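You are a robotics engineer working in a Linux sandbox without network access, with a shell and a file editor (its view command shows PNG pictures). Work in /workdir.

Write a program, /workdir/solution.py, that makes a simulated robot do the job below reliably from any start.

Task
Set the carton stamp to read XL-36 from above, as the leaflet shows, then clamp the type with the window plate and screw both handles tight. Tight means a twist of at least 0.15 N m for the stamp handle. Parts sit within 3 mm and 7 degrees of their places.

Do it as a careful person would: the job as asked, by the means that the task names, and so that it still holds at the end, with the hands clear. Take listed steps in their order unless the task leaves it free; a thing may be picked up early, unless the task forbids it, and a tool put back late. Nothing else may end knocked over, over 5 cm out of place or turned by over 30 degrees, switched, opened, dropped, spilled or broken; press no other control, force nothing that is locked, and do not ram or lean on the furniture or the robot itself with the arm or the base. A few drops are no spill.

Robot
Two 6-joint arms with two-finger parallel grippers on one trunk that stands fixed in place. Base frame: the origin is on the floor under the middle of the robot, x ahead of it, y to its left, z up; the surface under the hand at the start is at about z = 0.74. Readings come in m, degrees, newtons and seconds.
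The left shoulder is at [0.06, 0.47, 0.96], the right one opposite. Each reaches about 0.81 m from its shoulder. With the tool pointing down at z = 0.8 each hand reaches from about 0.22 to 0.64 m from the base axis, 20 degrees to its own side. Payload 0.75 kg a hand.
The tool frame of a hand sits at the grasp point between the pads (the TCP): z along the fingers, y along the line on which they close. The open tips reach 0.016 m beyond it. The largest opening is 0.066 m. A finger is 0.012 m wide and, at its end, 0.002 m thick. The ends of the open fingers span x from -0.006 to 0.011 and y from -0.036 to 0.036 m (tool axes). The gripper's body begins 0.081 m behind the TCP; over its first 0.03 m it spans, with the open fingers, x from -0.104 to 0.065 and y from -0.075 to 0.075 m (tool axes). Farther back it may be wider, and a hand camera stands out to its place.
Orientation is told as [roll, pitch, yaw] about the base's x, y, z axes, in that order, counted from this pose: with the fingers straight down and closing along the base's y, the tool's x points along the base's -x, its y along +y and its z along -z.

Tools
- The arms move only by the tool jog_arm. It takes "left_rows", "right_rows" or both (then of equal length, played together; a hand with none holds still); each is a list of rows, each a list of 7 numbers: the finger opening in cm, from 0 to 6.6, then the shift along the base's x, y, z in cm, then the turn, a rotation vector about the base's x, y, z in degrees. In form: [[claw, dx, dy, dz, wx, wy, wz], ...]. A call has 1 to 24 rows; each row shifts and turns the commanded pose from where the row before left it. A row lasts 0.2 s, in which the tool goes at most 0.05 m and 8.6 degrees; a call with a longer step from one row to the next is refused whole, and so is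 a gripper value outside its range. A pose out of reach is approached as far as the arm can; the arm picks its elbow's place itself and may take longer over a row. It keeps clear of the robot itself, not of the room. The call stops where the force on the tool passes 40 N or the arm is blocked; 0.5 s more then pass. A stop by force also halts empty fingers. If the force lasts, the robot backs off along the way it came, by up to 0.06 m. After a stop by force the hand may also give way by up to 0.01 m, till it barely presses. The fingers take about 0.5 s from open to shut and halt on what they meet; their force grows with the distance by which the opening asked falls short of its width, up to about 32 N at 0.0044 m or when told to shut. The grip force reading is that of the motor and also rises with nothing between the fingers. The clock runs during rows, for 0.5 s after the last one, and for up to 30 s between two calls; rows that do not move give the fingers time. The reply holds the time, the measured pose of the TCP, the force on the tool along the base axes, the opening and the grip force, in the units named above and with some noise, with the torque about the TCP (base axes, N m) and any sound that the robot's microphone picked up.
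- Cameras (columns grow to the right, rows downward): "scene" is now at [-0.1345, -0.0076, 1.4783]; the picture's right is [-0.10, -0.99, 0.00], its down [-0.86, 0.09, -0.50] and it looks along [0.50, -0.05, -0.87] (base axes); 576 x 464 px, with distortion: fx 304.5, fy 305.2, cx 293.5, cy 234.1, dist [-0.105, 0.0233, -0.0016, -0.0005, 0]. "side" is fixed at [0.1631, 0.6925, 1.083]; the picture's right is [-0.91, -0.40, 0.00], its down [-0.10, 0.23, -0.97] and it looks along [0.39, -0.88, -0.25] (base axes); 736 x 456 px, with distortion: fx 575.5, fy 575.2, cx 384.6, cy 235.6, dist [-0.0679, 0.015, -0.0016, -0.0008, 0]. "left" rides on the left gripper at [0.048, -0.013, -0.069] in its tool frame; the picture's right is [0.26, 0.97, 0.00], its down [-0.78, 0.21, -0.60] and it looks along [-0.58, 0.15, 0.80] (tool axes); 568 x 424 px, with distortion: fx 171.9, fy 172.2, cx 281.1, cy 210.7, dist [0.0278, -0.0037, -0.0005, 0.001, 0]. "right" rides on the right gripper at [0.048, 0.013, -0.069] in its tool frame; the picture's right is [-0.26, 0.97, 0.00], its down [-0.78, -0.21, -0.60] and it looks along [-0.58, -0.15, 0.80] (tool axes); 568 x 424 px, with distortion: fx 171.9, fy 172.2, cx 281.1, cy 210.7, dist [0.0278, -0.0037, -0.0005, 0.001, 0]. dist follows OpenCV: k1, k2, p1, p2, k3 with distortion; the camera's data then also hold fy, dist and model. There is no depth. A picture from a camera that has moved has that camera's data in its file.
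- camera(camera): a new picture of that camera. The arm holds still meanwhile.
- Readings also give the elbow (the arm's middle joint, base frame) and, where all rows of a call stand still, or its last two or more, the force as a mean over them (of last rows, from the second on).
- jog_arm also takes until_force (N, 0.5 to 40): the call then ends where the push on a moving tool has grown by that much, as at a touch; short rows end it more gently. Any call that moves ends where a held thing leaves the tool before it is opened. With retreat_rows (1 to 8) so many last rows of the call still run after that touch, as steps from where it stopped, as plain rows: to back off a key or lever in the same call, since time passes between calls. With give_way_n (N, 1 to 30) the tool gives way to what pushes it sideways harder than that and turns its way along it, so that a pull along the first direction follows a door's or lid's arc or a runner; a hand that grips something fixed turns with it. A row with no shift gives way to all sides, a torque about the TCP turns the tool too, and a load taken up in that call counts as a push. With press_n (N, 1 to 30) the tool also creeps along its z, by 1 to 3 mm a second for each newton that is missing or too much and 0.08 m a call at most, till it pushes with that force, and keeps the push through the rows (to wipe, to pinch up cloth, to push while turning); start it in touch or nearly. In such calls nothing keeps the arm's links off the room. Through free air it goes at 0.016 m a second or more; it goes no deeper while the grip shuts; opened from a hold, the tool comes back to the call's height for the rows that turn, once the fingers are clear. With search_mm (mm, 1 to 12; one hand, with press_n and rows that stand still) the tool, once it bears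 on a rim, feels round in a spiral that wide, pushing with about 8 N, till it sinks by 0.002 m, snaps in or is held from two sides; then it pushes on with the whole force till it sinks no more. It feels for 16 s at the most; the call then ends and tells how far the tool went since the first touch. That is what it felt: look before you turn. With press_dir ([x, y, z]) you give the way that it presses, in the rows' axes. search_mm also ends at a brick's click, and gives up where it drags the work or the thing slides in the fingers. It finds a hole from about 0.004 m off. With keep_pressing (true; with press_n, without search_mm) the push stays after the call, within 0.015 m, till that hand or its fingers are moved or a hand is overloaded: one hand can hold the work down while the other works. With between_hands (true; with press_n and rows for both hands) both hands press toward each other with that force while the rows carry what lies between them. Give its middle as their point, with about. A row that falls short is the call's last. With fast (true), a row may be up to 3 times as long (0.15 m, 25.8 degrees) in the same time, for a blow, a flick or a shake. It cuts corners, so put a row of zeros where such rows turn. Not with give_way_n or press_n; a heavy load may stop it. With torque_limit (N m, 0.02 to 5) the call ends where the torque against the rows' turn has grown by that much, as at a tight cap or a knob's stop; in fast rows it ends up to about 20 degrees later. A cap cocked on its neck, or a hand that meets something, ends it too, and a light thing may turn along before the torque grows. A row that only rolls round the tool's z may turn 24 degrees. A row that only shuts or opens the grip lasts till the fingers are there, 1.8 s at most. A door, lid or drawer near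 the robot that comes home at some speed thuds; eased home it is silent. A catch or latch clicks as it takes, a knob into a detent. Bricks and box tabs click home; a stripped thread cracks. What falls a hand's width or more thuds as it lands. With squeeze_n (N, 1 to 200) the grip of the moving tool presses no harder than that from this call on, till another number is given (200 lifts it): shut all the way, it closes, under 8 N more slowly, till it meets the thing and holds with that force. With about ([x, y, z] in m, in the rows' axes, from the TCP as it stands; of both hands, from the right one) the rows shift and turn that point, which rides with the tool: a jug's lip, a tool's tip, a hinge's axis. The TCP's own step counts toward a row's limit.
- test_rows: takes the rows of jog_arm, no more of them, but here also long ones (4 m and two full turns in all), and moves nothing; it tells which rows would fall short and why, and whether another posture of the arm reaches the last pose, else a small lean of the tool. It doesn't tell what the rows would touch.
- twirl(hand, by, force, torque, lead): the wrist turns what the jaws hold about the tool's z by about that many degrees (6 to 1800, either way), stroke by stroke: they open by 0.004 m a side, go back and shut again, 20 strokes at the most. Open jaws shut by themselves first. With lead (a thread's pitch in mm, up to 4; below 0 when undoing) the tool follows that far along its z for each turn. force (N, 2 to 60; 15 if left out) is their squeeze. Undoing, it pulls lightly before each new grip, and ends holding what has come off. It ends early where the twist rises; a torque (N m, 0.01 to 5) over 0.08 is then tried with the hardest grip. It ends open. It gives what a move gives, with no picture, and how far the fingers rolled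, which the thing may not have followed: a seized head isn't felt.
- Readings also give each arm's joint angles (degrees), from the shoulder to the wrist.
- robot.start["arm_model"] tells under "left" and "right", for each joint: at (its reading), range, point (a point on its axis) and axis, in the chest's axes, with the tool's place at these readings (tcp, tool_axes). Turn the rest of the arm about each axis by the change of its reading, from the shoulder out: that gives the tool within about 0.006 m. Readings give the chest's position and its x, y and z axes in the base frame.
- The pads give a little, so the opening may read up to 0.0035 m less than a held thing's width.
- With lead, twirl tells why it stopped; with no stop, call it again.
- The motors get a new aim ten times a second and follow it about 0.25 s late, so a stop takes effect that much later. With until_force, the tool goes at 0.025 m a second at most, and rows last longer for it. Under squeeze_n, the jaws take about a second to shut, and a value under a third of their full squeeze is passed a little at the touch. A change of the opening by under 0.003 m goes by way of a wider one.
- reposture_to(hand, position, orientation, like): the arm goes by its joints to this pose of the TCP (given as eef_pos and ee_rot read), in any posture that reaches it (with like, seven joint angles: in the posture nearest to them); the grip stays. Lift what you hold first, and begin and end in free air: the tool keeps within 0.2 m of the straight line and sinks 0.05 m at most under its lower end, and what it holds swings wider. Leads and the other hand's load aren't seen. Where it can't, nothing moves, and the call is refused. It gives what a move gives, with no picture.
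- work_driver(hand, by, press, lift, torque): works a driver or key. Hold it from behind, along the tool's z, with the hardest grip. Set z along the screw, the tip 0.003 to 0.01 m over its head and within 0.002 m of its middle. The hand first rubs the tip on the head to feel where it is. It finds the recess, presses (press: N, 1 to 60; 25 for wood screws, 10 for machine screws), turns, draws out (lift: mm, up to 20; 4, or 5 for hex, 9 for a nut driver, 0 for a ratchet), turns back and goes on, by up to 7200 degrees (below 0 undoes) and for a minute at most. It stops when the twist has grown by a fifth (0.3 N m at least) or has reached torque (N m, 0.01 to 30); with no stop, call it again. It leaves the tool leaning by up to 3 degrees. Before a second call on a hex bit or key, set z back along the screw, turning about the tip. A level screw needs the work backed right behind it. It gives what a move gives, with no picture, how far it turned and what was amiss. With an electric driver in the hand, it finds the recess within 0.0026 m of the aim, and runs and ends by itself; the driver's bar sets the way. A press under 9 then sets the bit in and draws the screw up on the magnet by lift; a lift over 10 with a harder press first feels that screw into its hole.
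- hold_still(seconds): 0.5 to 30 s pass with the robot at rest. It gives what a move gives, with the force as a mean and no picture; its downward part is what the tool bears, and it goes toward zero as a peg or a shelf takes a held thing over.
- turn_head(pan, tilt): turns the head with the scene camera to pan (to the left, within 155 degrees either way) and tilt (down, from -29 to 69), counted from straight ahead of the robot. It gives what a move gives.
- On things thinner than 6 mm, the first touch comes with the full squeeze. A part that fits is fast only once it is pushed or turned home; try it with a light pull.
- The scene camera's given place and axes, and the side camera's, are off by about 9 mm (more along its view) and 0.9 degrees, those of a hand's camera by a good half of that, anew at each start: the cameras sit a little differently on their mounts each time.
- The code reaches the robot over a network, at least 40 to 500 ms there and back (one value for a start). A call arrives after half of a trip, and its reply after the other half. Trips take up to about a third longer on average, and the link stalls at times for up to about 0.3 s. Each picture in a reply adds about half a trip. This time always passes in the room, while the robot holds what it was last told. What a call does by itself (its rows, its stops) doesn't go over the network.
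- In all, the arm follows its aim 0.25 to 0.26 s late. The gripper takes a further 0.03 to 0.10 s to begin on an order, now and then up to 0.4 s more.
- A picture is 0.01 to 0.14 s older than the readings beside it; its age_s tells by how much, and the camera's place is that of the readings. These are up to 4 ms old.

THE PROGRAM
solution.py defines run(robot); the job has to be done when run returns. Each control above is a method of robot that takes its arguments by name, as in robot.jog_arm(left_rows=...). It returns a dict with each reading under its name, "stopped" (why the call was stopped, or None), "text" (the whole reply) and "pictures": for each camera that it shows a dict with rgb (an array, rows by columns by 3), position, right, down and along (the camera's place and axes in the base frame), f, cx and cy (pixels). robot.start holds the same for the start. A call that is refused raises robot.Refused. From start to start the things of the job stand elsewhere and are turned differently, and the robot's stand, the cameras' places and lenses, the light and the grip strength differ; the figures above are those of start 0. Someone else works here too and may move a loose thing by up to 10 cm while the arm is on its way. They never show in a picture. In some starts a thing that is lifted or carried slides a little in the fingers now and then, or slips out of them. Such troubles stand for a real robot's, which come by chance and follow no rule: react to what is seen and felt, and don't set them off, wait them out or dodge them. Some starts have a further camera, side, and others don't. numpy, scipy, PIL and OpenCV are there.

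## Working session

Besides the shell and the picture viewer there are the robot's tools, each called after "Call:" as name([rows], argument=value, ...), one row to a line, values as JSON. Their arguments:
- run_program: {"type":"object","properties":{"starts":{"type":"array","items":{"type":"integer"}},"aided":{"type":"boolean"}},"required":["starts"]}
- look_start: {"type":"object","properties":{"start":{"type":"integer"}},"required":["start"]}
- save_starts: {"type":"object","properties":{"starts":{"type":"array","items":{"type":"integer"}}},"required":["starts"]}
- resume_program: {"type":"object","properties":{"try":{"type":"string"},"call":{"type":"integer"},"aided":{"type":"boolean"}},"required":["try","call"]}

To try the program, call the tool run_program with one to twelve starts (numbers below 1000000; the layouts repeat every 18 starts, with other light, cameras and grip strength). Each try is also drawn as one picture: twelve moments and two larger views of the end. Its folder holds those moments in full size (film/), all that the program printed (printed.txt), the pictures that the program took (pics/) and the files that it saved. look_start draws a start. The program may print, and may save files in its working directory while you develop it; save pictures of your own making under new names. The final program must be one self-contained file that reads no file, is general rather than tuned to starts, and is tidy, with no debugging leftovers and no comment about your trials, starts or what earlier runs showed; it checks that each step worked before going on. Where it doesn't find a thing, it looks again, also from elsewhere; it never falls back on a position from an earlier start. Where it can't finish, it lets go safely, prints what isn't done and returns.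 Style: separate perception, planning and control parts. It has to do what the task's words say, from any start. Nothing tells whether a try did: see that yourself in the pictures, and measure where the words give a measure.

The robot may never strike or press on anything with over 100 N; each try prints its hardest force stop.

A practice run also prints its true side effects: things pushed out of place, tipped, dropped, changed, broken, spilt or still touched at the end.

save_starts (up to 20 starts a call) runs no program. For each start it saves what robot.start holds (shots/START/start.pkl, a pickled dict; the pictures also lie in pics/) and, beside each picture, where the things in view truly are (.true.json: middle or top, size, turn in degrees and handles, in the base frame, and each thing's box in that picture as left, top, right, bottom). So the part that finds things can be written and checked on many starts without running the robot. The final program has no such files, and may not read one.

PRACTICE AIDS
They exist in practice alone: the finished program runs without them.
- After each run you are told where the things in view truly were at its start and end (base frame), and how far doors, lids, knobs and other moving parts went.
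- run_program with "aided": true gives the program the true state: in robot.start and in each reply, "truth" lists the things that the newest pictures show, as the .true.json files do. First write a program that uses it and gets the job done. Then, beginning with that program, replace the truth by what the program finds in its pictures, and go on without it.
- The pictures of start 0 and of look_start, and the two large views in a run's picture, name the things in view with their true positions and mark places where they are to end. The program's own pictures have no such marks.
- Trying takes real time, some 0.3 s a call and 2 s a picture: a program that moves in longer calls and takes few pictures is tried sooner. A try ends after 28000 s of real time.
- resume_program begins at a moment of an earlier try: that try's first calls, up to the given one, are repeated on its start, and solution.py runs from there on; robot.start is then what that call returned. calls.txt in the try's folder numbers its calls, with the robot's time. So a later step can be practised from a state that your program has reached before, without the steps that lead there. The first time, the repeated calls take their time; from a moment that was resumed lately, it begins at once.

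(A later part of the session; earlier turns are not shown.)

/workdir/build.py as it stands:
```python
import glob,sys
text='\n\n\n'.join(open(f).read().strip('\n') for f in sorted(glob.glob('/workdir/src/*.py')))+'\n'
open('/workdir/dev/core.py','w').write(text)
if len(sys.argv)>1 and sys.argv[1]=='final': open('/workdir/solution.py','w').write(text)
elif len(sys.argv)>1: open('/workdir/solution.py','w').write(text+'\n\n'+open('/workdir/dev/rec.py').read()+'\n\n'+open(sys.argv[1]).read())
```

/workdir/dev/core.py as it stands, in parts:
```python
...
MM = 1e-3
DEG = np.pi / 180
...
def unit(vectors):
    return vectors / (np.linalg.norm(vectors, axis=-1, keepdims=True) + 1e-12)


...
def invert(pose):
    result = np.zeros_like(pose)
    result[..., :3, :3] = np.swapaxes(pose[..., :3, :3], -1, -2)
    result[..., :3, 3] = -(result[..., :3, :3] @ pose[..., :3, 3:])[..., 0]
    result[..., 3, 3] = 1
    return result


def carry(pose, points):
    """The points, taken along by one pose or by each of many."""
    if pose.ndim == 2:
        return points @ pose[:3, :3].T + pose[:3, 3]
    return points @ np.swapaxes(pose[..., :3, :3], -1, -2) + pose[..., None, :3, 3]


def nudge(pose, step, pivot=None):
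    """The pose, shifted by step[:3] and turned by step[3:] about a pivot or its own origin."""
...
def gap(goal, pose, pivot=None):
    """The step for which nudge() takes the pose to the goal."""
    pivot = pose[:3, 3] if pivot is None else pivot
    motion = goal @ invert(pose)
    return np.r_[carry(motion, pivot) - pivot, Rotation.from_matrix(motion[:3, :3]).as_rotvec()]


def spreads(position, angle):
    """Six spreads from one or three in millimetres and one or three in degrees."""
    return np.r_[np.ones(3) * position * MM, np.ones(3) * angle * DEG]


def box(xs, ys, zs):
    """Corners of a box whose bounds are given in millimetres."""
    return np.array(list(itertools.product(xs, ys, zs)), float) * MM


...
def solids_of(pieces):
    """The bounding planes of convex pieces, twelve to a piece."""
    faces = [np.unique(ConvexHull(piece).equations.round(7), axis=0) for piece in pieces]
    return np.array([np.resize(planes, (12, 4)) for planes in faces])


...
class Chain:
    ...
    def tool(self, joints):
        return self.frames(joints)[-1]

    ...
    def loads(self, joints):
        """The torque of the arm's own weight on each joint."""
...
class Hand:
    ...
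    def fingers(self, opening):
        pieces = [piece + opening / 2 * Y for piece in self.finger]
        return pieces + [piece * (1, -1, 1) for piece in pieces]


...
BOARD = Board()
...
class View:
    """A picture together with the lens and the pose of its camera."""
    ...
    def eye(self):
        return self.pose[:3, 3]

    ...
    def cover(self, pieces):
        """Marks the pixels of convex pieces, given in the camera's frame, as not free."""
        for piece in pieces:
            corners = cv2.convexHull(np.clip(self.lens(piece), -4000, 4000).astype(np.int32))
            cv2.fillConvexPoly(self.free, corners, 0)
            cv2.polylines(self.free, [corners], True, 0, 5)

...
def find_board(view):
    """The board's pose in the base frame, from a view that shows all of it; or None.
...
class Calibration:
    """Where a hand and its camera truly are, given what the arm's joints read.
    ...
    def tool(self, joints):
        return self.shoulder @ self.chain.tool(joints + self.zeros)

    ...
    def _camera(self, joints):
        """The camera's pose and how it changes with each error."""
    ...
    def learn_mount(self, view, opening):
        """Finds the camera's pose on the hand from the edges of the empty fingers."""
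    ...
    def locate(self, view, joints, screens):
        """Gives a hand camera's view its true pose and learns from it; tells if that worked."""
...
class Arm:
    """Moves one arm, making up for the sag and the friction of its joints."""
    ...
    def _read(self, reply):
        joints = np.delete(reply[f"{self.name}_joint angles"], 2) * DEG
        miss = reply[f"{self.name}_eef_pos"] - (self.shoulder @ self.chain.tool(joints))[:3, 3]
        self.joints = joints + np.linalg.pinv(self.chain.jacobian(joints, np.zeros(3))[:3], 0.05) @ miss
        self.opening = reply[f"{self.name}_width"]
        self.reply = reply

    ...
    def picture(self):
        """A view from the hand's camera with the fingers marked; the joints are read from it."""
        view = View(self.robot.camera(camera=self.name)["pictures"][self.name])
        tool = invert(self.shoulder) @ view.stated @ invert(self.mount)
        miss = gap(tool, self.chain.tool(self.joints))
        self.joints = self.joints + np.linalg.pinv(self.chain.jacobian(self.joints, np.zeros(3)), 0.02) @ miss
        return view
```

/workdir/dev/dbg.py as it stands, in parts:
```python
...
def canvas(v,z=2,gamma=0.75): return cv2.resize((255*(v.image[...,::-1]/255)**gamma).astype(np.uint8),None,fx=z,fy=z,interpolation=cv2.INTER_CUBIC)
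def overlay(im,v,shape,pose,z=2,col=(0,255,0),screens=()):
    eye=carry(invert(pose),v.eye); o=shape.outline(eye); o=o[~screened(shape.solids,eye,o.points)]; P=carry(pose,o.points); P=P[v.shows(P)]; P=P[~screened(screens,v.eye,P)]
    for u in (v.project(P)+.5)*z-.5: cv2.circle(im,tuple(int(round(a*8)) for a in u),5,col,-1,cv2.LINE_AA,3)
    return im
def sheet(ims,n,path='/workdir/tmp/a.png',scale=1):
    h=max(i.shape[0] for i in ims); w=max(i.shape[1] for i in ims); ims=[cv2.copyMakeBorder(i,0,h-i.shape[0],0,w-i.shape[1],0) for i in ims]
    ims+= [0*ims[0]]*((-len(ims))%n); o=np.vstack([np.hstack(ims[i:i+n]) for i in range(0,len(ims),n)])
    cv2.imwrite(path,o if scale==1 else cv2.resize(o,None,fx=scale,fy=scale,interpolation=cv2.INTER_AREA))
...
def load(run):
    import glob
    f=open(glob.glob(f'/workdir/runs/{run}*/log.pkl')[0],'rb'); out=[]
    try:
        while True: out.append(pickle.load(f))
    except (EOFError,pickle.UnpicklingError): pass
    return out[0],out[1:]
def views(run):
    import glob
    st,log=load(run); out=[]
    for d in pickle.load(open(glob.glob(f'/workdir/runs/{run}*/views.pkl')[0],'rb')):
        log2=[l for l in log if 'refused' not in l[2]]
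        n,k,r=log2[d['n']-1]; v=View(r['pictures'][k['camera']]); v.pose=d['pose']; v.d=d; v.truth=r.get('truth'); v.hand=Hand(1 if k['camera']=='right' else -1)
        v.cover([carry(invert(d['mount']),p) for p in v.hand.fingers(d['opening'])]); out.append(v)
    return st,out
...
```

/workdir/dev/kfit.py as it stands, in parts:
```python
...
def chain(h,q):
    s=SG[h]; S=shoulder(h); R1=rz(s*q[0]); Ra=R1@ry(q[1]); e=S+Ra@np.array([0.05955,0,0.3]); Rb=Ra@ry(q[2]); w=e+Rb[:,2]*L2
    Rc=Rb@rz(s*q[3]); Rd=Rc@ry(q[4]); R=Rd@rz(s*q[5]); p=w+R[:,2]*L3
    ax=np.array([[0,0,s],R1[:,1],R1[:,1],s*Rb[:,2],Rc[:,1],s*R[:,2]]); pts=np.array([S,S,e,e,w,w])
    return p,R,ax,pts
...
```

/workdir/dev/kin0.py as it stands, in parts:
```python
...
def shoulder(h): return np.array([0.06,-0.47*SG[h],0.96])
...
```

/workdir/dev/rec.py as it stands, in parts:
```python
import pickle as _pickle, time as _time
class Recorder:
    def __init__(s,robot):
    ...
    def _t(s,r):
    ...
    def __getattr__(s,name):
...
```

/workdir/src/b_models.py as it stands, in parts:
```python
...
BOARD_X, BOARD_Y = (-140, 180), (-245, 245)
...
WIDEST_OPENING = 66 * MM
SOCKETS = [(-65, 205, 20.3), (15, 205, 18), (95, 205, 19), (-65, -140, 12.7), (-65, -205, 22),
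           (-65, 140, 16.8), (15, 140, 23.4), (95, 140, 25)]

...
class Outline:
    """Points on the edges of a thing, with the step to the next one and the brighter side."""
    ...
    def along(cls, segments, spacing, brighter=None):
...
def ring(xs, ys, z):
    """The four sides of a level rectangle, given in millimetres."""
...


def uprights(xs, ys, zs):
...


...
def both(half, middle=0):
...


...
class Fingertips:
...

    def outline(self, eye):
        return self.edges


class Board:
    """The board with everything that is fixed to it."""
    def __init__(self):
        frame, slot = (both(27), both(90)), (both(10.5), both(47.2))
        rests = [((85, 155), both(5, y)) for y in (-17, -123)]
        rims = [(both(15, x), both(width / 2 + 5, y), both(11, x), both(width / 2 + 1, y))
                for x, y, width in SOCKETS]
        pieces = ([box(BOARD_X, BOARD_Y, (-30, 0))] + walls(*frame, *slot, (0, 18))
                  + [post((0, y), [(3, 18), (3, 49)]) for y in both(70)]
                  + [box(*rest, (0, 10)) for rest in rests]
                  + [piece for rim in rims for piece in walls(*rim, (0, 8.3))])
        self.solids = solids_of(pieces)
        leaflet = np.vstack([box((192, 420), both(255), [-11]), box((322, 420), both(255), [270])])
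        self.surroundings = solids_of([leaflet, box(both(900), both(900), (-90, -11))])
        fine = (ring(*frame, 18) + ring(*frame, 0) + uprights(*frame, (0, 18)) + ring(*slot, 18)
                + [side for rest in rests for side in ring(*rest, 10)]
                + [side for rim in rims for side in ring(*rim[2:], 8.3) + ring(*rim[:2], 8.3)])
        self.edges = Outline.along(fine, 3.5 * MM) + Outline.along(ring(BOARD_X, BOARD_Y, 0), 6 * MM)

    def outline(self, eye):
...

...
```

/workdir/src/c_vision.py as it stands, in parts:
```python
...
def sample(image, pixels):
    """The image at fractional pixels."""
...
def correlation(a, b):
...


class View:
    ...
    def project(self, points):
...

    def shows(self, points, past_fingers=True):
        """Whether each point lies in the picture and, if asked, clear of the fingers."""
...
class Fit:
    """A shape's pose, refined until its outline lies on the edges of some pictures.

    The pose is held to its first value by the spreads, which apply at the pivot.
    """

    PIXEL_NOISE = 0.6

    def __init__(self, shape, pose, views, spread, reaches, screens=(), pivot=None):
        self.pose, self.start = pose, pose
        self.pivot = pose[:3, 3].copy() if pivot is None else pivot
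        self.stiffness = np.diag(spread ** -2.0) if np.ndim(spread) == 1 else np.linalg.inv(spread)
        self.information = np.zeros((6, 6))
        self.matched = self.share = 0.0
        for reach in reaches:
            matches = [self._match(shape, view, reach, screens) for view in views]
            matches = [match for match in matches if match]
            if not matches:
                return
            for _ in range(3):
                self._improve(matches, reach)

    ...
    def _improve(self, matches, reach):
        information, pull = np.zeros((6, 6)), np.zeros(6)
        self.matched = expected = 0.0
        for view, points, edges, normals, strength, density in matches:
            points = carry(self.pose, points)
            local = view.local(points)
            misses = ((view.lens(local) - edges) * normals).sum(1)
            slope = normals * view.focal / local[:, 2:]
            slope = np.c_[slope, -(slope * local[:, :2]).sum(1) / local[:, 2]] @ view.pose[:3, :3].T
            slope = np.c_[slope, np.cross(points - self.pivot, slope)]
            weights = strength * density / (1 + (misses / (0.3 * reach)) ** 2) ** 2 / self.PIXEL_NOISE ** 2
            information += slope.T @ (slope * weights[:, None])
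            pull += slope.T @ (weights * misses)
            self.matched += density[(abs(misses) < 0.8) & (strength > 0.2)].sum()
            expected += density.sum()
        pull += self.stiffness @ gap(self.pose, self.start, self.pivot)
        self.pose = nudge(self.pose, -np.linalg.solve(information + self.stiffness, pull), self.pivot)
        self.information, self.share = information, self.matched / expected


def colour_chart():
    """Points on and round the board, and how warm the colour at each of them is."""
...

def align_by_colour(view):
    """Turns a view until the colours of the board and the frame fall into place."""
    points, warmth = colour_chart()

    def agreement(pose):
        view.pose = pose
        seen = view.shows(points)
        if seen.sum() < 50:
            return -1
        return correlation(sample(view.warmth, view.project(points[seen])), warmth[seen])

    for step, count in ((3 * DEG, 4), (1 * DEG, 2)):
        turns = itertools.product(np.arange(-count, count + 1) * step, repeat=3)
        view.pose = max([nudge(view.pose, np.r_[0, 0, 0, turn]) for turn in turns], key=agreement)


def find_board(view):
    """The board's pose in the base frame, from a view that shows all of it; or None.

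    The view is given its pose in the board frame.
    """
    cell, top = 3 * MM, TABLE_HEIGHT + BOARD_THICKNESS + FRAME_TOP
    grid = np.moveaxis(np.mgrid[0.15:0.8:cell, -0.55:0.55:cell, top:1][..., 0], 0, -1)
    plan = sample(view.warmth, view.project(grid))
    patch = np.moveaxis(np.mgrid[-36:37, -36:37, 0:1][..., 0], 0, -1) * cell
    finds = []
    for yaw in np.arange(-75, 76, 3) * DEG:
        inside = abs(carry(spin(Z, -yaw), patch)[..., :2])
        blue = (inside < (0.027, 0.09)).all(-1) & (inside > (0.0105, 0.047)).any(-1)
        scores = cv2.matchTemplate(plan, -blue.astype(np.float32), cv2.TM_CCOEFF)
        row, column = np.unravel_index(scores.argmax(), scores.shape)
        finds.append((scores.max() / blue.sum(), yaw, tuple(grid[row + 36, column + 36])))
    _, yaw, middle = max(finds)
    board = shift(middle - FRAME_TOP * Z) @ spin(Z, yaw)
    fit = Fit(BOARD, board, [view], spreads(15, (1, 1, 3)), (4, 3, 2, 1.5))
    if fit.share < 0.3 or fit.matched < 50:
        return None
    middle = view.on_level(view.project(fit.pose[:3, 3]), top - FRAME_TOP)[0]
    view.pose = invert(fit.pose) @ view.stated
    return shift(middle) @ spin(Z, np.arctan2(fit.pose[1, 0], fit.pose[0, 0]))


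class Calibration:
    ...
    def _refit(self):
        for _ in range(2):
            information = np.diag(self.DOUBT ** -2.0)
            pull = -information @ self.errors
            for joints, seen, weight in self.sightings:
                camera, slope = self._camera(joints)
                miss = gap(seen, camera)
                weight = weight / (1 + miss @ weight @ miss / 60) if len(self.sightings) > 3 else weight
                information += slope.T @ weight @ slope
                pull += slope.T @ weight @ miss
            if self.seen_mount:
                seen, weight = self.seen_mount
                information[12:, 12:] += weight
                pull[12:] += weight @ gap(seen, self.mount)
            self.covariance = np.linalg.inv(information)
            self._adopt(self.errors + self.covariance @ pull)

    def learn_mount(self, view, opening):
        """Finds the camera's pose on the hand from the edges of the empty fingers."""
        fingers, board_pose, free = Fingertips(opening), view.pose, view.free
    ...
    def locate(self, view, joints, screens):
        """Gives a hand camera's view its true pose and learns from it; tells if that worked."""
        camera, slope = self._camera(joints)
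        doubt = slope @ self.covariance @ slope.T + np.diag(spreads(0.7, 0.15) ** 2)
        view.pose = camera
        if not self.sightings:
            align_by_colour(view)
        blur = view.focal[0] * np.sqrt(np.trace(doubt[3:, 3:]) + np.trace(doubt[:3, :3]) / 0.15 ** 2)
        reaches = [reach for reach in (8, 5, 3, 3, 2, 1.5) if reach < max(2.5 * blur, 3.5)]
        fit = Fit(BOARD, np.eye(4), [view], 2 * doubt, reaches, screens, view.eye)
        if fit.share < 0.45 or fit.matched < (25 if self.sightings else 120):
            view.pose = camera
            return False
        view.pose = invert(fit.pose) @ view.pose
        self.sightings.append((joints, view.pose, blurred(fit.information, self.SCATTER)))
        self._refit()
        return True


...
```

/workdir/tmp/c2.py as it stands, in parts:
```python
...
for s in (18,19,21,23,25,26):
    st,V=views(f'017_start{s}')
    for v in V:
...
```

View /workdir/tmp/a.png

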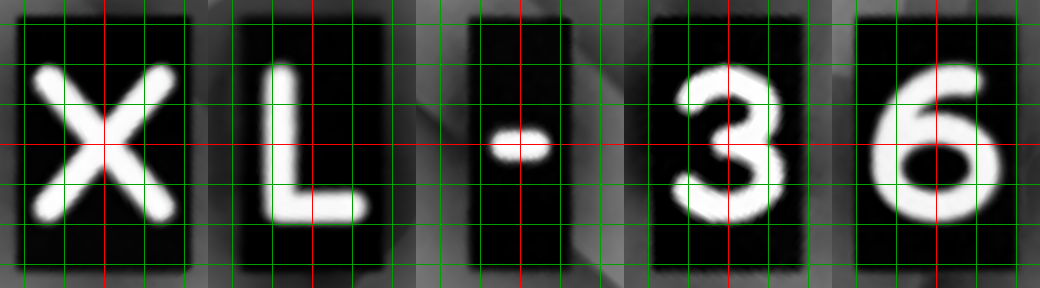

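```bash
cd /workdir && cat >> dev/dbg.py <<'E'
class FakeRobot:
    def __init__(s,st): s.start=st
def replay(run):
    """yields (name, arm, view, d) with joints as read"""
    import glob
    st,log=load(run); log=[l for l in log if 'refused' not in l[2]]; arms={n:Arm(FakeRobot(st),n) for n in('left','right')}
    D={d['n']:d for d in pickle.load(open(glob.glob(f'/workdir/runs/{run}*/views.pkl')[0],'rb'))}
    for i,(n,k,r) in enumerate(log):
        if 'time' in r:
            for a in arms.values(): a._read(r)
        if n=='camera' and k['camera']=='scene' and arms['left'].calibration is None:
            B=find_board(View(r['pictures']['scene']))
            for a in arms.values(): a.calibration=Calibration(a.chain,invert(B)@a.shoulder,a.mount)
        elif n=='camera' and k['camera'] in arms:
            a=arms[k['camera']]; a.robot.camera=lambda camera:r; v=a.picture(); v.d=D.get(i+1,{}); yield a,v
E
cat > tmp/c3.py <<'E'
import sys; sys.path.insert(0,'dev')
from dbg import *
fits=[]; F=core.Fit
class Spy(F):
    def __init__(s,*a,**k): F.__init__(s,*a,**k); fits.append(s)
core.Fit=Spy; ims=[]
for s in map(int,sys.argv[1:]):
    A={}
    for a,v in replay(f'017_start{s}'):
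        c=a.calibration; A[a.name]=a
        if c.seen_mount is None: c.learn_mount(v,a.opening)
        v.cover([carry(invert(c.mount),p) for p in a.hand.fingers(a.opening)])
        before,sl=c._camera(a.joints); sd=np.sqrt(np.diag(sl@c.covariance@sl.T))/spreads(1,1); ok=c.locate(v,a.joints,()); f=fits[-1]
        print(s,a.name[0],v.d['tag'][:12].ljust(12),int(ok),'sh %.2f m %3.0f'%(f.share,f.matched),gap(invert(f.pose)@before,before)/spreads(1,1),'sd',sd[:3].max().round(1),sd[3:].max().round(2))
        if not ok: ims.append(overlay(canvas(v,1),v,BOARD,np.eye(4),1))
    for a in A.values():
        c=a.calibration; print('  res',[np.round(abs(gap(seen,c._camera(j)[0])/spreads(1,1)).reshape(2,3).max(1),2).tolist() for j,seen,w in c.sightings])
sheet(ims[:4],2)
E
python tmp/c3.py 21 23
```

```text
21 l cal          1 sh 0.70 m 393 [-6.43 -3.63 14.61  1.32 -0.39  1.39] sd 26.8 4.3
21 l cal          0 sh 0.35 m 174 [ 0.91  9.93 -3.02 -1.92 -0.4  -2.51] sd 3.3 0.92
21 l cal          1 sh 0.56 m 323 [-5.57  2.7   2.53  0.1  -1.04  0.2 ] sd 2.1 0.37
21 l figure six t 1 sh 0.47 m  31 [-0.5  -0.88 -1.55 -0.14 -0.01 -0.32] sd 2.1 0.24
21 r cal          1 sh 0.69 m 291 [-0.97  0.03 -4.03  0.47  0.05 -2.72] sd 26.0 4.45
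21 r cal          1 sh 0.70 m 447 [ 5.69  2.78 -2.12  0.62  1.01 -1.46] sd 8.0 1.09
21 r cal          1 sh 0.73 m 207 [ 1.37 -6.02 -0.23  1.26  0.04  0.03] sd 0.6 0.15
21 r letter x typ 0 sh 0.33 m  44 [ 0.33 -2.67  0.75 -0.12  0.2   0.  ] sd 0.9 0.24
21 r letter l typ 0 sh 0.45 m 184 [ 2.97 -2.56  0.69  0.45  0.09  0.34] sd 0.5 0.1
21 r dash type    1 sh 0.74 m 119 [ 0.18 -1.27 -4.01  0.17  0.24  0.39] sd 0.6 0.14
21 r figure three 0 sh 0.39 m 180 [ 1.93 -2.65  0.74  0.3   0.19 -0.24] sd 0.7 0.14
21 r window plate 1 sh 0.67 m 250 [-0.24 -2.49  0.85  0.35 -0.3   0.25] sd 0.7 0.13
21 r stamp handle 1 sh 0.68 m  88 [ 0.57  0.41 -1.16  0.04  0.04 -0.15] sd 0.4 0.1
21 r stamp handle 1 sh 0.77 m  44 [-1.11 -0.55  0.24  0.08  0.18  0.05] sd 0.4 0.15
  res [[1.62, 0.37], [0.6, 0.09], [0.27, 0.17]]
  res [[10.13, 1.45], [1.0, 0.22], [0.88, 0.27], [1.25, 0.49], [0.54, 0.06], [0.78, 0.22], [0.54, 0.07]]
23 l cal          1 sh 0.59 m 305 [ 0.06 -1.08  7.24  1.52 -0.91 -1.37] sd 24.9 4.42
23 l cal          0 sh 0.26 m 114 [-1.5  -3.8   2.31  0.2   0.63  0.2 ] sd 2.9 0.95
23 l cal          1 sh 0.68 m 327 [-11.25   2.22  -3.72  -0.09  -2.28  -0.84] sd 2.1 0.21
23 l letter l typ 1 sh 0.68 m 123 [-1.04  1.6   0.58  0.34 -0.99 -0.42] sd 2.6 0.27
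23 l figure three 0 sh 0.32 m 121 [ 0.75 -1.56  0.4   0.32  0.07 -0.35] sd 1.0 0.25
23 l figure six t 1 sh 0.46 m 196 [-0.59 -2.11 -0.85 -0.69 -0.83  0.72] sd 0.8 0.18
23 r cal          1 sh 0.62 m 235 [10.89 -7.74 -2.85  0.29  1.54  2.63] sd 25.7 4.39
23 r cal          0 sh 0.28 m  81 [ 0.07 -6.14 -3.42  1.39 -0.42  0.35] sd 4.7 1.12
23 r cal          1 sh 0.64 m 258 [-6.8  -1.79  3.41  0.91 -0.71  0.52] sd 1.9 0.37
23 r letter x typ 1 sh 0.53 m 145 [ 0.17  1.5   2.01  0.2  -0.03  0.19] sd 1.3 0.13
23 r dash type    0 sh 0.31 m  26 [-1.27  0.15 -0.66 -0.06  0.05 -0.  ] sd 1.4 0.17
23 r window plate 1 sh 0.47 m 194 [-1.63 -1.31  1.65  0.02 -0.02  0.08] sd 0.8 0.11
23 r stamp handle 1 sh 0.74 m  99 [-0.23 -1.37  0.26 -0.32 -0.21 -0.14] sd 0.8 0.13
23 r stamp handle 0 sh 0.44 m 112 [-0.86  1.28  1.96  0.37 -0.26  0.05] sd 0.5 0.13
  res [[7.84, 2.02], [0.82, 0.3], [1.94, 0.32], [0.58, 0.3]]
  res [[1.73, 0.19], [0.23, 0.13], [0.73, 0.33], [0.78, 0.08], [0.58, 0.1]]
```

View /workdir/tmp/a.png

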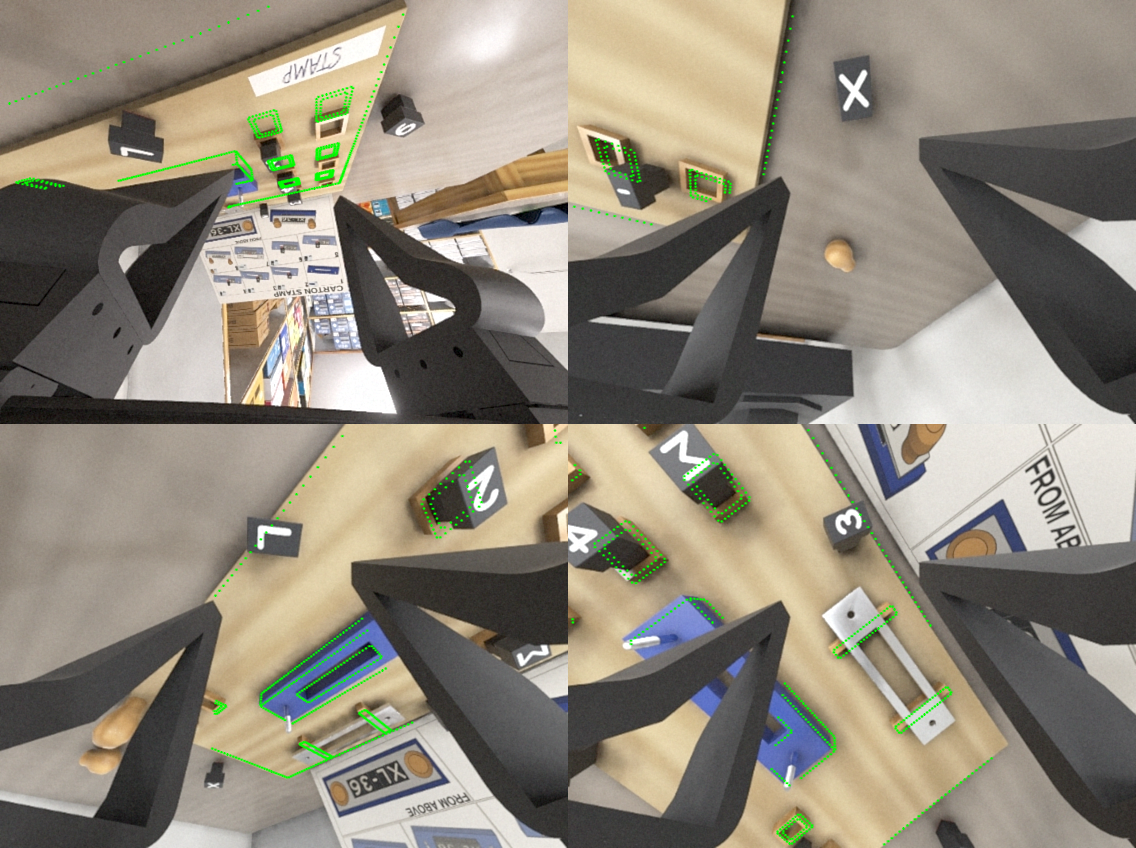

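```bash
cd /workdir && python - <<'E'
s=open('src/b_models.py').read()
a=s.index("        fine = (ring(*frame, 18)"); b=s.index("    def outline(self, eye):\n        return self.edges\n\n    @staticmethod\n    def covers")
s=s[:a]+'''        wooden = ([side for rest in rests for side in ring(*rest, 10)]
                  + [side for rim in rims for side in ring(*rim[2:], 8.3) + ring(*rim[:2], 8.3)])
        self.edges = Outline.along(wooden, 5 * MM)
        for sides, outside, spacing in ((ring(*frame, 18), 0, 3), (ring(*frame, 0), 1, 3), (ring(*slot, 18), 1, 3),
                                        (uprights(*frame, (0, 18)), 0, 3), (ring(BOARD_X, BOARD_Y, 0), -1, 5)):
            self.edges += Outline.along(sides, spacing * MM, [outside * unit((a + b) * (1, 1, 0)) for a, b in sides])

'''+s[b:]
s=s.replace('''SOCKETS = [(-65, 205, 20.3), (15, 205, 18), (95, 205, 19), (-65, -140, 12.7), (-65, -205, 22),
           (-65, 140, 16.8), (15, 140, 23.4), (95, 140, 25)]''','''EMPTY_SOCKETS = [(-65, 205, 20.3), (15, 205, 18), (95, 205, 19), (-65, -140, 12.7), (-65, -205, 22)]
SPARE_TYPES = [(-65, 140, 16.8), (15, 140, 23.4), (95, 140, 25)]''')
s=s.replace('''for x, y, width in SOCKETS]''','''for x, y, width in EMPTY_SOCKETS + SPARE_TYPES]
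        spares = [box(both(half, x), both(width / 2, y), zs)
                  for x, y, width in SPARE_TYPES for half, zs in ((10, (0, 18)), (16, (18, 32)))]''')
s=s.replace('''for rest in rests]
                  + [piece for rim''','''for rest in rests] + spares
                  + [piece for rim''')
s=s.replace("        self.solids = solids_of(pieces)\n        leaflet","        self.pieces, self.solids = pieces[1:], solids_of(pieces)\n        leaflet")
open('src/b_models.py','w').write(s)
s=open('src/c_vision.py').read()
a=s.index("def align_by_colour"); b=s.index("def find_board")
s=s[:a]+'''def align_by_colour(view, doubt, count):
    """Poses, within the doubt round that of a view, that put the board's colours into place."""
    points, warmth = colour_chart()
    start, root, draws = view.pose, np.linalg.cholesky(doubt), np.random.default_rng(0)

    def disagreement(step):
        view.pose = nudge(start, root @ step)
        seen = view.shows(points)
        if seen.sum() < 50:
            return 1
        return 0.002 * step @ step - correlation(sample(view.warmth, view.project(points[seen])), warmth[seen])

    best = np.zeros((count, 6))
    for width in (1.3, 0.5, 0.2):
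        steps = np.vstack([best, np.repeat(best, 300 // count, 0) + width * draws.normal(size=(300, 6))])
        best = np.array(sorted(steps, key=disagreement)[:count])
    view.pose = start
    return [nudge(start, root @ step) for step in best]


'''+s[b:]
a=s.index("        view.pose = camera\n        if not self.sightings"); b=s.index("        self.sightings.append")
s=s[:a]+'''        view.pose = camera
        blur = view.focal[0] * np.sqrt(np.trace(doubt[3:, 3:]) + np.trace(doubt[:3, :3]) / 0.15 ** 2)
        guesses = [camera] + (align_by_colour(view, 2 * doubt, 10) if blur > 3 else [])
        fit = max((Fit(BOARD, camera @ invert(guess), [view], 4 * doubt, (6, 4, 3, 3, 2, 1.5)[2 * (blur < 3):],
                       screens, view.eye, np.eye(4)) for guess in guesses), key=lambda fit: fit.matched)
        if fit.share < 0.5 or fit.matched < (25 if self.sightings else 120):
            return False
        view.pose = invert(fit.pose) @ camera
'''+s[b:]
s=s.replace('''    The pose is held to its first value by the spreads, which apply at the pivot.''','''    It is held to the expected pose, or else to its first one, by the spreads at the pivot.''')
s=s.replace('''reaches, screens=(), pivot=None):
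        self.pose, self.start = pose, pose
''','''reaches, screens=(), pivot=None, expected=None):
        self.pose, self.start = pose, pose if expected is None else expected
''')
open('src/c_vision.py','w').write(s)
E
python build.py
cat > tmp/c3.py <<'E'
import sys; sys.path.insert(0,'dev')
from dbg import *
fits=[]; F=core.Fit
class Spy(F):
    def __init__(s,*a,**k): F.__init__(s,*a,**k); fits.append(s)
core.Fit=Spy; ims=[]; plate=solids_of([box(both(21,120),both(85,-70),(10,15))]); verbose=sys.argv[1]=='v'; out={}
for s in map(int,sys.argv[2:]):
    A={}; out[s]=[]
    for a,v in replay(f'0[12]?_start{s}/'):
        c=a.calibration; A[a.name]=a
        if c.seen_mount is None: c.learn_mount(v,a.opening)
        v.cover([carry(invert(c.mount),p) for p in a.hand.fingers(a.opening)]); del fits[:]; t=time.time()
        before,sl=c._camera(a.joints); sd=np.sqrt(np.diag(sl@c.covariance@sl.T))/spreads(1,1); ok=c.locate(v,a.joints,plate); f=max(fits,key=lambda f:f.matched)
        if verbose or not ok: print(s,a.name[0],v.d['tag'][:12].ljust(12),int(ok),'sh %.2f m %3.0f'%(f.share,f.matched),gap(invert(f.pose)@before,before)/spreads(1,1),'sd',sd[:3].max().round(1),sd[3:].max().round(2),len(fits),'%.1fs'%(time.time()-t))
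        if not ok: ims.append(overlay(canvas(v,1),v,BOARD,np.eye(4),1))
        out[s].append((a,a.joints,v))
    for a in A.values():
        c=a.calibration; print(s,'  res',[np.round(abs(gap(seen,c._camera(j)[0])/spreads(1,1)).reshape(2,3).max(1),1).tolist() for j,seen,w in c.sightings],c.zeros/DEG)
if ims: sheet(ims[:4],2)
E
sed -i "s#runs/{run}\*/log.pkl#runs/{run.rstrip(\"/\")}{\"\" if run.endswith(\"/\") else \"*\"}/log.pkl#; s#runs/{run}\*/views.pkl#runs/{run.rstrip(\"/\")}{\"\" if run.endswith(\"/\") else \"*\"}/views.pkl#" dev/dbg.py
python tmp/c3.py v 21 23
```

```text
21 l cal          1 sh 0.86 m 452 [-12.64   2.61  14.81   0.01  -0.58  -2.68] sd 26.8 4.3 11 0.8s
21 l cal          1 sh 0.85 m 283 [-9.38  3.86 -5.15  0.42  0.47 -0.64] sd 3.2 0.9 11 0.7s
21 l cal          0 sh 0.41 m 197 [-0.31 -0.51 -0.65  0.37  0.04 -0.12] sd 0.6 0.18 1 0.0s
21 l figure six t 0 sh 0.27 m  17 [ 0.87  0.18 -0.4   0.04 -0.24 -0.05] sd 1.7 0.21 1 0.0s
21 r cal          1 sh 0.82 m 349 [  1.03 -14.23  -6.06   0.45   0.51   2.08] sd 26.0 4.45 11 0.7s
21 r cal          1 sh 0.76 m 401 [ 7.17 18.38  3.78 -0.06 -0.26 -0.45] sd 8.0 1.09 11 1.0s
21 r cal          1 sh 0.95 m 264 [-0.49 -0.16  0.17  0.07 -0.06  0.09] sd 0.5 0.12 1 0.0s
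21 r letter x typ 1 sh 0.96 m 109 [ 0.33  0.12 -0.01 -0.11  0.07  0.  ] sd 0.8 0.23 1 0.0s
21 r letter l typ 1 sh 0.85 m 312 [-0.37 -0.39  0.01 -0.02 -0.03  0.03] sd 0.3 0.06 1 0.0s
21 r dash type    1 sh 0.90 m 123 [-0.39 -0.01 -0.18 -0.1  -0.    0.02] sd 0.3 0.07 1 0.0s
21 r figure three 1 sh 0.85 m 270 [ 0.42 -0.21 -0.31  0.08  0.06 -0.03] sd 0.3 0.07 1 0.0s
21 r window plate 1 sh 0.86 m 287 [ 0.52 -0.19 -0.11  0.03  0.08 -0.03] sd 0.2 0.04 1 0.0s
21 r stamp handle 1 sh 0.93 m 101 [ 0.33  0.7   0.03 -0.22  0.16 -0.07] sd 0.2 0.06 1 0.0s
21 r stamp handle 1 sh 1.00 m  49 [-0.01 -0.5   0.73  0.05 -0.01 -0.01] sd 0.3 0.1 1 0.0s
21   res [[0.4, 0.1], [0.2, 0.0]] [-0.05 -0.07  0.29  1.74 -2.12 -3.51]
21   res [[0.1, 0.0], [0.3, 0.0], [0.3, 0.1], [0.3, 0.1], [0.2, 0.0], [0.4, 0.1], [0.2, 0.0], [0.4, 0.0], [0.7, 0.2], [0.7, 0.0]] [-0.1   0.17  0.01  0.82  0.69 -2.82]
23 l cal          1 sh 0.82 m 389 [-15.08   4.34   4.48  -2.36  -1.46  -2.13] sd 24.9 4.42 11 0.7s
23 l cal          1 sh 0.83 m 311 [ 0.1  -3.    0.04  0.61  0.09  0.32] sd 2.8 0.93 11 0.7s
23 l cal          1 sh 0.83 m 383 [-0.24  0.21 -0.25  0.02 -0.02  0.04] sd 0.8 0.12 1 0.0s
23 l letter l typ 1 sh 0.97 m 139 [ 1.31 -0.82 -0.35 -0.2  -0.16  0.15] sd 1.0 0.17 1 0.0s
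23 l figure three 1 sh 0.85 m 256 [ 0.47 -0.35  0.17 -0.05  0.17 -0.02] sd 0.3 0.1 1 0.0s
23 l figure six t 1 sh 0.78 m 289 [-0.48 -0.13 -0.44 -0.01 -0.03 -0.02] sd 0.2 0.05 1 0.0s
23 r cal          1 sh 0.83 m 344 [-2.76 -9.17  2.7   0.71  4.61 -6.04] sd 25.7 4.39 11 0.6s
23 r cal          1 sh 0.80 m 223 [ 1.89  2.05  1.07  0.12 -0.2  -0.12] sd 4.6 1.08 11 0.6s
23 r cal          1 sh 0.98 m 401 [-0.34 -0.42 -0.04  0.05 -0.01  0.05] sd 0.7 0.22 1 0.0s
23 r letter x typ 1 sh 0.89 m 232 [-0.24 -0.4  -0.2   0.09  0.01  0.07] sd 0.3 0.07 1 0.0s
23 r dash type    1 sh 0.93 m  68 [-0.88  0.09  1.05  0.09  0.03  0.03] sd 0.9 0.09 1 0.0s
23 r window plate 1 sh 0.85 m 319 [0.84 0.79 0.53 0.12 0.15 0.01] sd 0.4 0.07 1 0.0s
23 r stamp handle 1 sh 0.93 m 122 [ 0.47  0.19  0.24  0.02  0.07 -0.03] sd 0.2 0.08 1 0.0s
23 r stamp handle 1 sh 0.84 m 213 [-0.06  0.16  0.05 -0.02 -0.08  0.06] sd 0.2 0.07 1 0.0s
23   res [[0.5, 0.0], [0.1, 0.1], [0.3, 0.0], [0.7, 0.2], [0.4, 0.1], [0.3, 0.0]] [-0.14  0.85 -0.63  2.04 -1.22 -3.37]
23   res [[0.3, 0.1], [0.3, 0.1], [0.3, 0.0], [0.4, 0.1], [1.2, 0.1], [0.4, 0.1], [0.3, 0.1], [0.1, 0.1]] [-0.25  0.3  -0.12  2.78  3.2   5.4 ]
```

```bash
cd /workdir && python - <<'E'
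s=open('src/c_vision.py').read()
a=s.index("        camera, slope = self._camera(joints)\n        doubt"); b=s.index("        self.sightings.append")
s=s[:a]+'''        camera, slope = self._camera(joints)
        doubt = 2 * slope @ self.covariance @ slope.T + np.diag(spreads(1, 0.2) ** 2)
        view.pose = camera
        fit = Fit(BOARD, np.eye(4), [view], doubt, (3, 3, 2, 1.5), screens, view.eye)
        if len(self.sightings) < 4 or (fit.share < 0.65 and fit.expected > 150):
            doubt = doubt + np.diag(spreads(4, 1) ** 2)
            fit = max([fit] + [Fit(BOARD, camera @ invert(guess), [view], 2 * doubt, (6, 4, 3, 3, 2, 1.5),
                                   screens, view.eye, np.eye(4))
                               for guess in [camera] + align_by_colour(view, doubt, 10)],
                      key=lambda fit: fit.matched)
        if fit.share < 0.55 or fit.matched < (25 if len(self.sightings) > 2 else 120):
            return False
        view.pose = invert(fit.pose) @ camera
'''+s[b:]
s=s.replace("self.matched = self.share = 0.0","self.matched = self.expected = self.share = 0.0")
s=s.replace("self.matched = expected = 0.0","self.matched = self.expected = 0.0").replace("            expected += density.sum()","            self.expected += density.sum()").replace("self.matched / expected","self.matched / self.expected").replace("pivot=None, expected=None","pivot=None, likeliest=None").replace("pose if expected is None else expected","pose if likeliest is None else likeliest").replace("held to the expected pose","held to the likeliest pose")
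open('src/c_vision.py','w').write(s)
E
python build.py; python tmp/c3.py q 18 19 21 23 25 26
```

```text
18 l figure three 0 sh 0.54 m  80 [-1.53  0.63  0.43 -0.01  0.05 -0.03] sd 0.7 0.1 1 0.0s
18   res [[0.6, 0.1], [0.2, 0.1], [0.2, 0.0], [0.1, 0.1], [0.3, 0.1], [0.5, 0.0]] [ 0.04  0.69  0.28 -2.75  2.5  -0.17]
18   res [[0.5, 0.2], [0.5, 0.3], [0.4, 0.1], [1.2, 0.1], [1.0, 0.2], [0.8, 0.1], [1.9, 0.1]] [-0.14 -0.82  0.95  1.65 -1.43  4.04]
19 l cal          0 sh 0.50 m 179 [ -4.12 -10.41  11.37   2.27   3.17   0.38] sd 3.7 0.99 12 0.7s
19 l letter l typ 0 sh 0.48 m 101 [-1.92  0.23  1.25  0.4  -0.22 -0.07] sd 3.0 0.24 12 0.5s
19 l figure three 0 sh 0.45 m  13 [-7.55 -4.18  1.94 -1.06  1.34  0.01] sd 3.0 0.46 12 0.3s
19 l figure six t 0 sh 0.89 m  62 [ 1.11 -0.96  2.09 -0.04 -0.02 -0.06] sd 3.0 0.16 12 0.3s
19   res [[0.3, 0.0], [0.1, 0.0]] [ 0.3  -0.07 -0.84 -4.44  0.33  3.33]
19   res [[0.3, 0.1], [1.8, 0.5], [0.3, 0.1], [0.8, 0.2], [0.6, 0.1], [0.5, 0.1], [0.1, 0.0], [0.3, 0.1]] [ 0.26  0.31 -0.25 -2.61  0.42  0.74]
21 l cal          0 sh 0.48 m 163 [ -2.57 -10.55   0.63   3.95   2.12   0.36] sd 3.2 0.9 12 0.7s
21 l figure six t 0 sh 0.69 m  49 [-7.09 -3.51 -0.67 -0.55  0.7  -0.16] sd 1.9 0.22 12 0.3s
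21   res [[0.1, 0.0], [0.0, 0.0]] [ 0.06 -0.22  0.21  0.56  0.12 -2.57]
21   res [[0.1, 0.0], [0.4, 0.0], [0.2, 0.1], [0.3, 0.1], [0.2, 0.0], [0.3, 0.1], [0.2, 0.0], [0.4, 0.0], [0.2, 0.1], [0.4, 0.0]] [-0.1   0.18 -0.    0.82  0.69 -2.82]
23   res [[0.3, 0.0], [0.1, 0.1], [0.3, 0.0], [0.5, 0.1], [0.4, 0.1], [0.3, 0.0]] [-0.14  0.83 -0.62  2.05 -1.23 -3.39]
23   res [[0.3, 0.1], [0.3, 0.1], [0.3, 0.0], [0.4, 0.1], [1.1, 0.1], [0.4, 0.1], [0.3, 0.1], [0.1, 0.1]] [-0.25  0.28 -0.11  2.78  3.2   5.4 ]
25   res [[0.6, 0.1], [0.4, 0.0], [0.3, 0.0], [1.5, 0.0], [0.4, 0.0]] [-0.02  1.    0.06  0.59  2.64 -0.14]
25   res [[0.2, 0.0], [0.5, 0.1], [0.2, 0.0], [0.1, 0.1], [0.7, 0.1], [0.6, 0.1], [0.1, 0.1], [0.3, 0.1], [0.1, 0.0]] [ 0.19  0.27 -0.02 -2.32  1.42 -3.62]
26 l figure six t 0 sh 0.43 m  95 [-0.81 -0.06 -2.03  0.1   0.05 -0.13] sd 0.5 0.09 12 0.4s
26   res [[10.9, 2.7], [2.4, 0.5], [1.2, 0.1], [4.3, 0.4], [2.0, 0.2]] [-0.33 -0.83  2.07  5.07 -0.21 -0.91]
26   res [[0.6, 0.1], [0.2, 0.0], [0.1, 0.0], [0.5, 0.1], [0.3, 0.1], [0.1, 0.1], [0.2, 0.1], [0.2, 0.1]] [ 0.13  0.31  0.27 -0.34 -0.16  1.37]
```

```bash
cd /workdir && cat >> tmp/c3.py <<'E'
if len(sys.argv)>2 and sys.argv[1]=='s': sheet([overlay(canvas(v,1),v,BOARD,np.eye(4),1) for s in out for a,j,v in out[s][:2]],2)
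E
python tmp/c3.py s 19 26 >/dev/null
```

```text
(no output)
```

View /workdir/tmp/a.png

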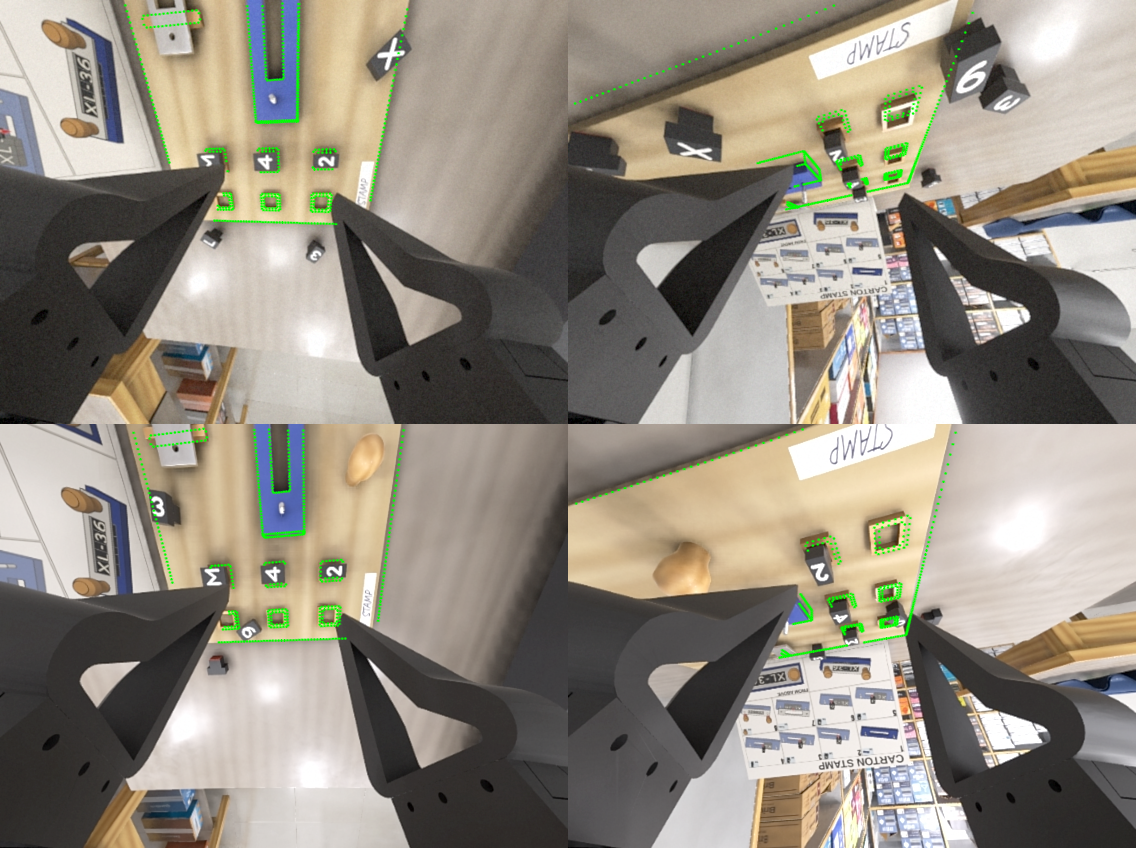

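```bash
cd /workdir && cat > tmp/c4.py <<'E'
import sys; sys.path.insert(0,'dev')
from dbg import *
for s in (19,21,23,25,26):
    for i,(a,v) in enumerate(replay(f'017_start{s}/')):
        if i<3: print(s,a.joints/DEG,np.delete(a.reply['left_joint angles'],2),gap(v.stated,a.shoulder@a.chain.tool(a.joints)@a.mount)/spreads(1,1),a.reply['stopped'],a.reply['time'],a.chain.loads(a.joints))
E
python tmp/c4.py
```

```text
19 [ 37.93  40.96  52.7   11.85  73.75 106.  ] [ 37.9  41.   52.6  11.9  73.7 105.9] [ 0. -0. -0. -0.  0. -0.] None 8.7 [ 0.    8.27  3.52 -0.01  0.11  0.02]
19 [ 60.47  28.1  100.6  -50.72  43.86  66.07] [ 60.4  28.2 100.5 -50.6  44.   65.9] [ 0. -0. -0.  0. -0.  0.] None 13.8 [ 0.    6.79  2.98  0.33 -0.01 -0.04]
19 [ 42.91  53.55  45.06   9.35  65.74 129.27] [ 42.9  53.6  44.9   9.4  65.6 129.2] [ 0. -0. -0. -0.  0. -0.] None 18.9 [ 0.    8.92  3.48 -0.    0.1   0.01]
21 [ 46.57  43.16  48.52   4.35  71.84 105.42] [ 46.5  43.   48.7   4.4  71.7 105.3] [ 0. -0.  0. -0.  0. -0.] None 8.7 [0.   8.47 3.58 0.08 0.16 0.04]
21 [ 65.29  34.84  89.07 -50.66  47.82  68.7 ] [ 65.4  34.9  89.  -50.6  47.9  68.7] [ 0. -0.  0. -0. -0.  0.] None 13.2 [ 0.    7.47  3.14  0.38 -0.   -0.04]
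21 [ 46.82  47.87  64.15   9.09  38.46 133.82] [ 46.7  47.7  64.5   9.2  38.2 133.5] [ 0. -0. -0. -0.  0. -0.] None 18.4 [0.   8.58 3.42 0.02 0.25 0.03]
23 [ 34.83  29.16  73.56  13.08  65.81 100.5 ] [ 34.7  29.1  73.6  13.   65.9 100.3] [ 0. -0. -0.  0. -0. -0.] None 8.2 [ 0.    7.34  3.44 -0.01  0.11  0.02]
23 [ 54.4   22.42 102.36 -37.61  41.42  49.32] [ 54.4  22.4 102.4 -37.5  41.4  49.1] [ 0. -0. -0.  0. -0.  0.] None 13.1 [ 0.    6.48  3.14  0.27  0.16 -0.03]
23 [ 39.23  47.72  56.61   9.36  62.01 106.53] [ 39.1  47.6  56.7   9.4  62.  106.4] [ 0. -0. -0.  0. -0. -0.] None 17.6 [0.   8.58 3.43 0.03 0.12 0.02]
25 [ 38.32  41.11  52.51  11.79  73.9  105.88] [ 38.2  40.9  52.8  11.9  73.7 105.7] [ 0. -0.  0.  0.  0. -0.] None 8.3 [ 0.    8.28  3.52 -0.01  0.11  0.02]
25 [ 64.03  28.18  98.67 -54.5   43.58  70.35] [ 64.1  28.2  98.5 -54.3  43.7  70.2] [ 0. -0. -0. -0. -0.  0.] None 13.3 [ 0.    6.89  3.07  0.35 -0.02 -0.04]
25 [ 45.75  51.54  47.19   4.01  62.1  134.23] [ 45.7  51.3  47.7   4.1  61.8 134.1] [ 0. -0.  0. -0.  0. -0.] None 18.3 [0.   8.86 3.51 0.05 0.14 0.03]
26 [31.12 36.18 61.31 13.3  71.58 98.5 ] [31.  36.1 61.4 13.4 71.6 98.3] [ 0. -0. -0.  0.  0. -0.] None 10.4 [ 0.    7.93  3.5  -0.02  0.11  0.02]
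26 [ 52.04  24.2   99.68 -34.39  41.97  44.01] [ 52.1  24.2  99.7 -34.3  42.   43.9] [ 0. -0. -0.  0. -0.  0.] None 16.5 [ 0.    6.66  3.17  0.25  0.18 -0.03]
26 [ 38.02  53.27  45.34  11.33  69.22 105.22] [ 38.   53.1  45.7  11.4  69.  105. ] [ 0. -0.  0. -0.  0. -0.] None 22.1 [0.   8.92 3.49 0.   0.11 0.02]
```

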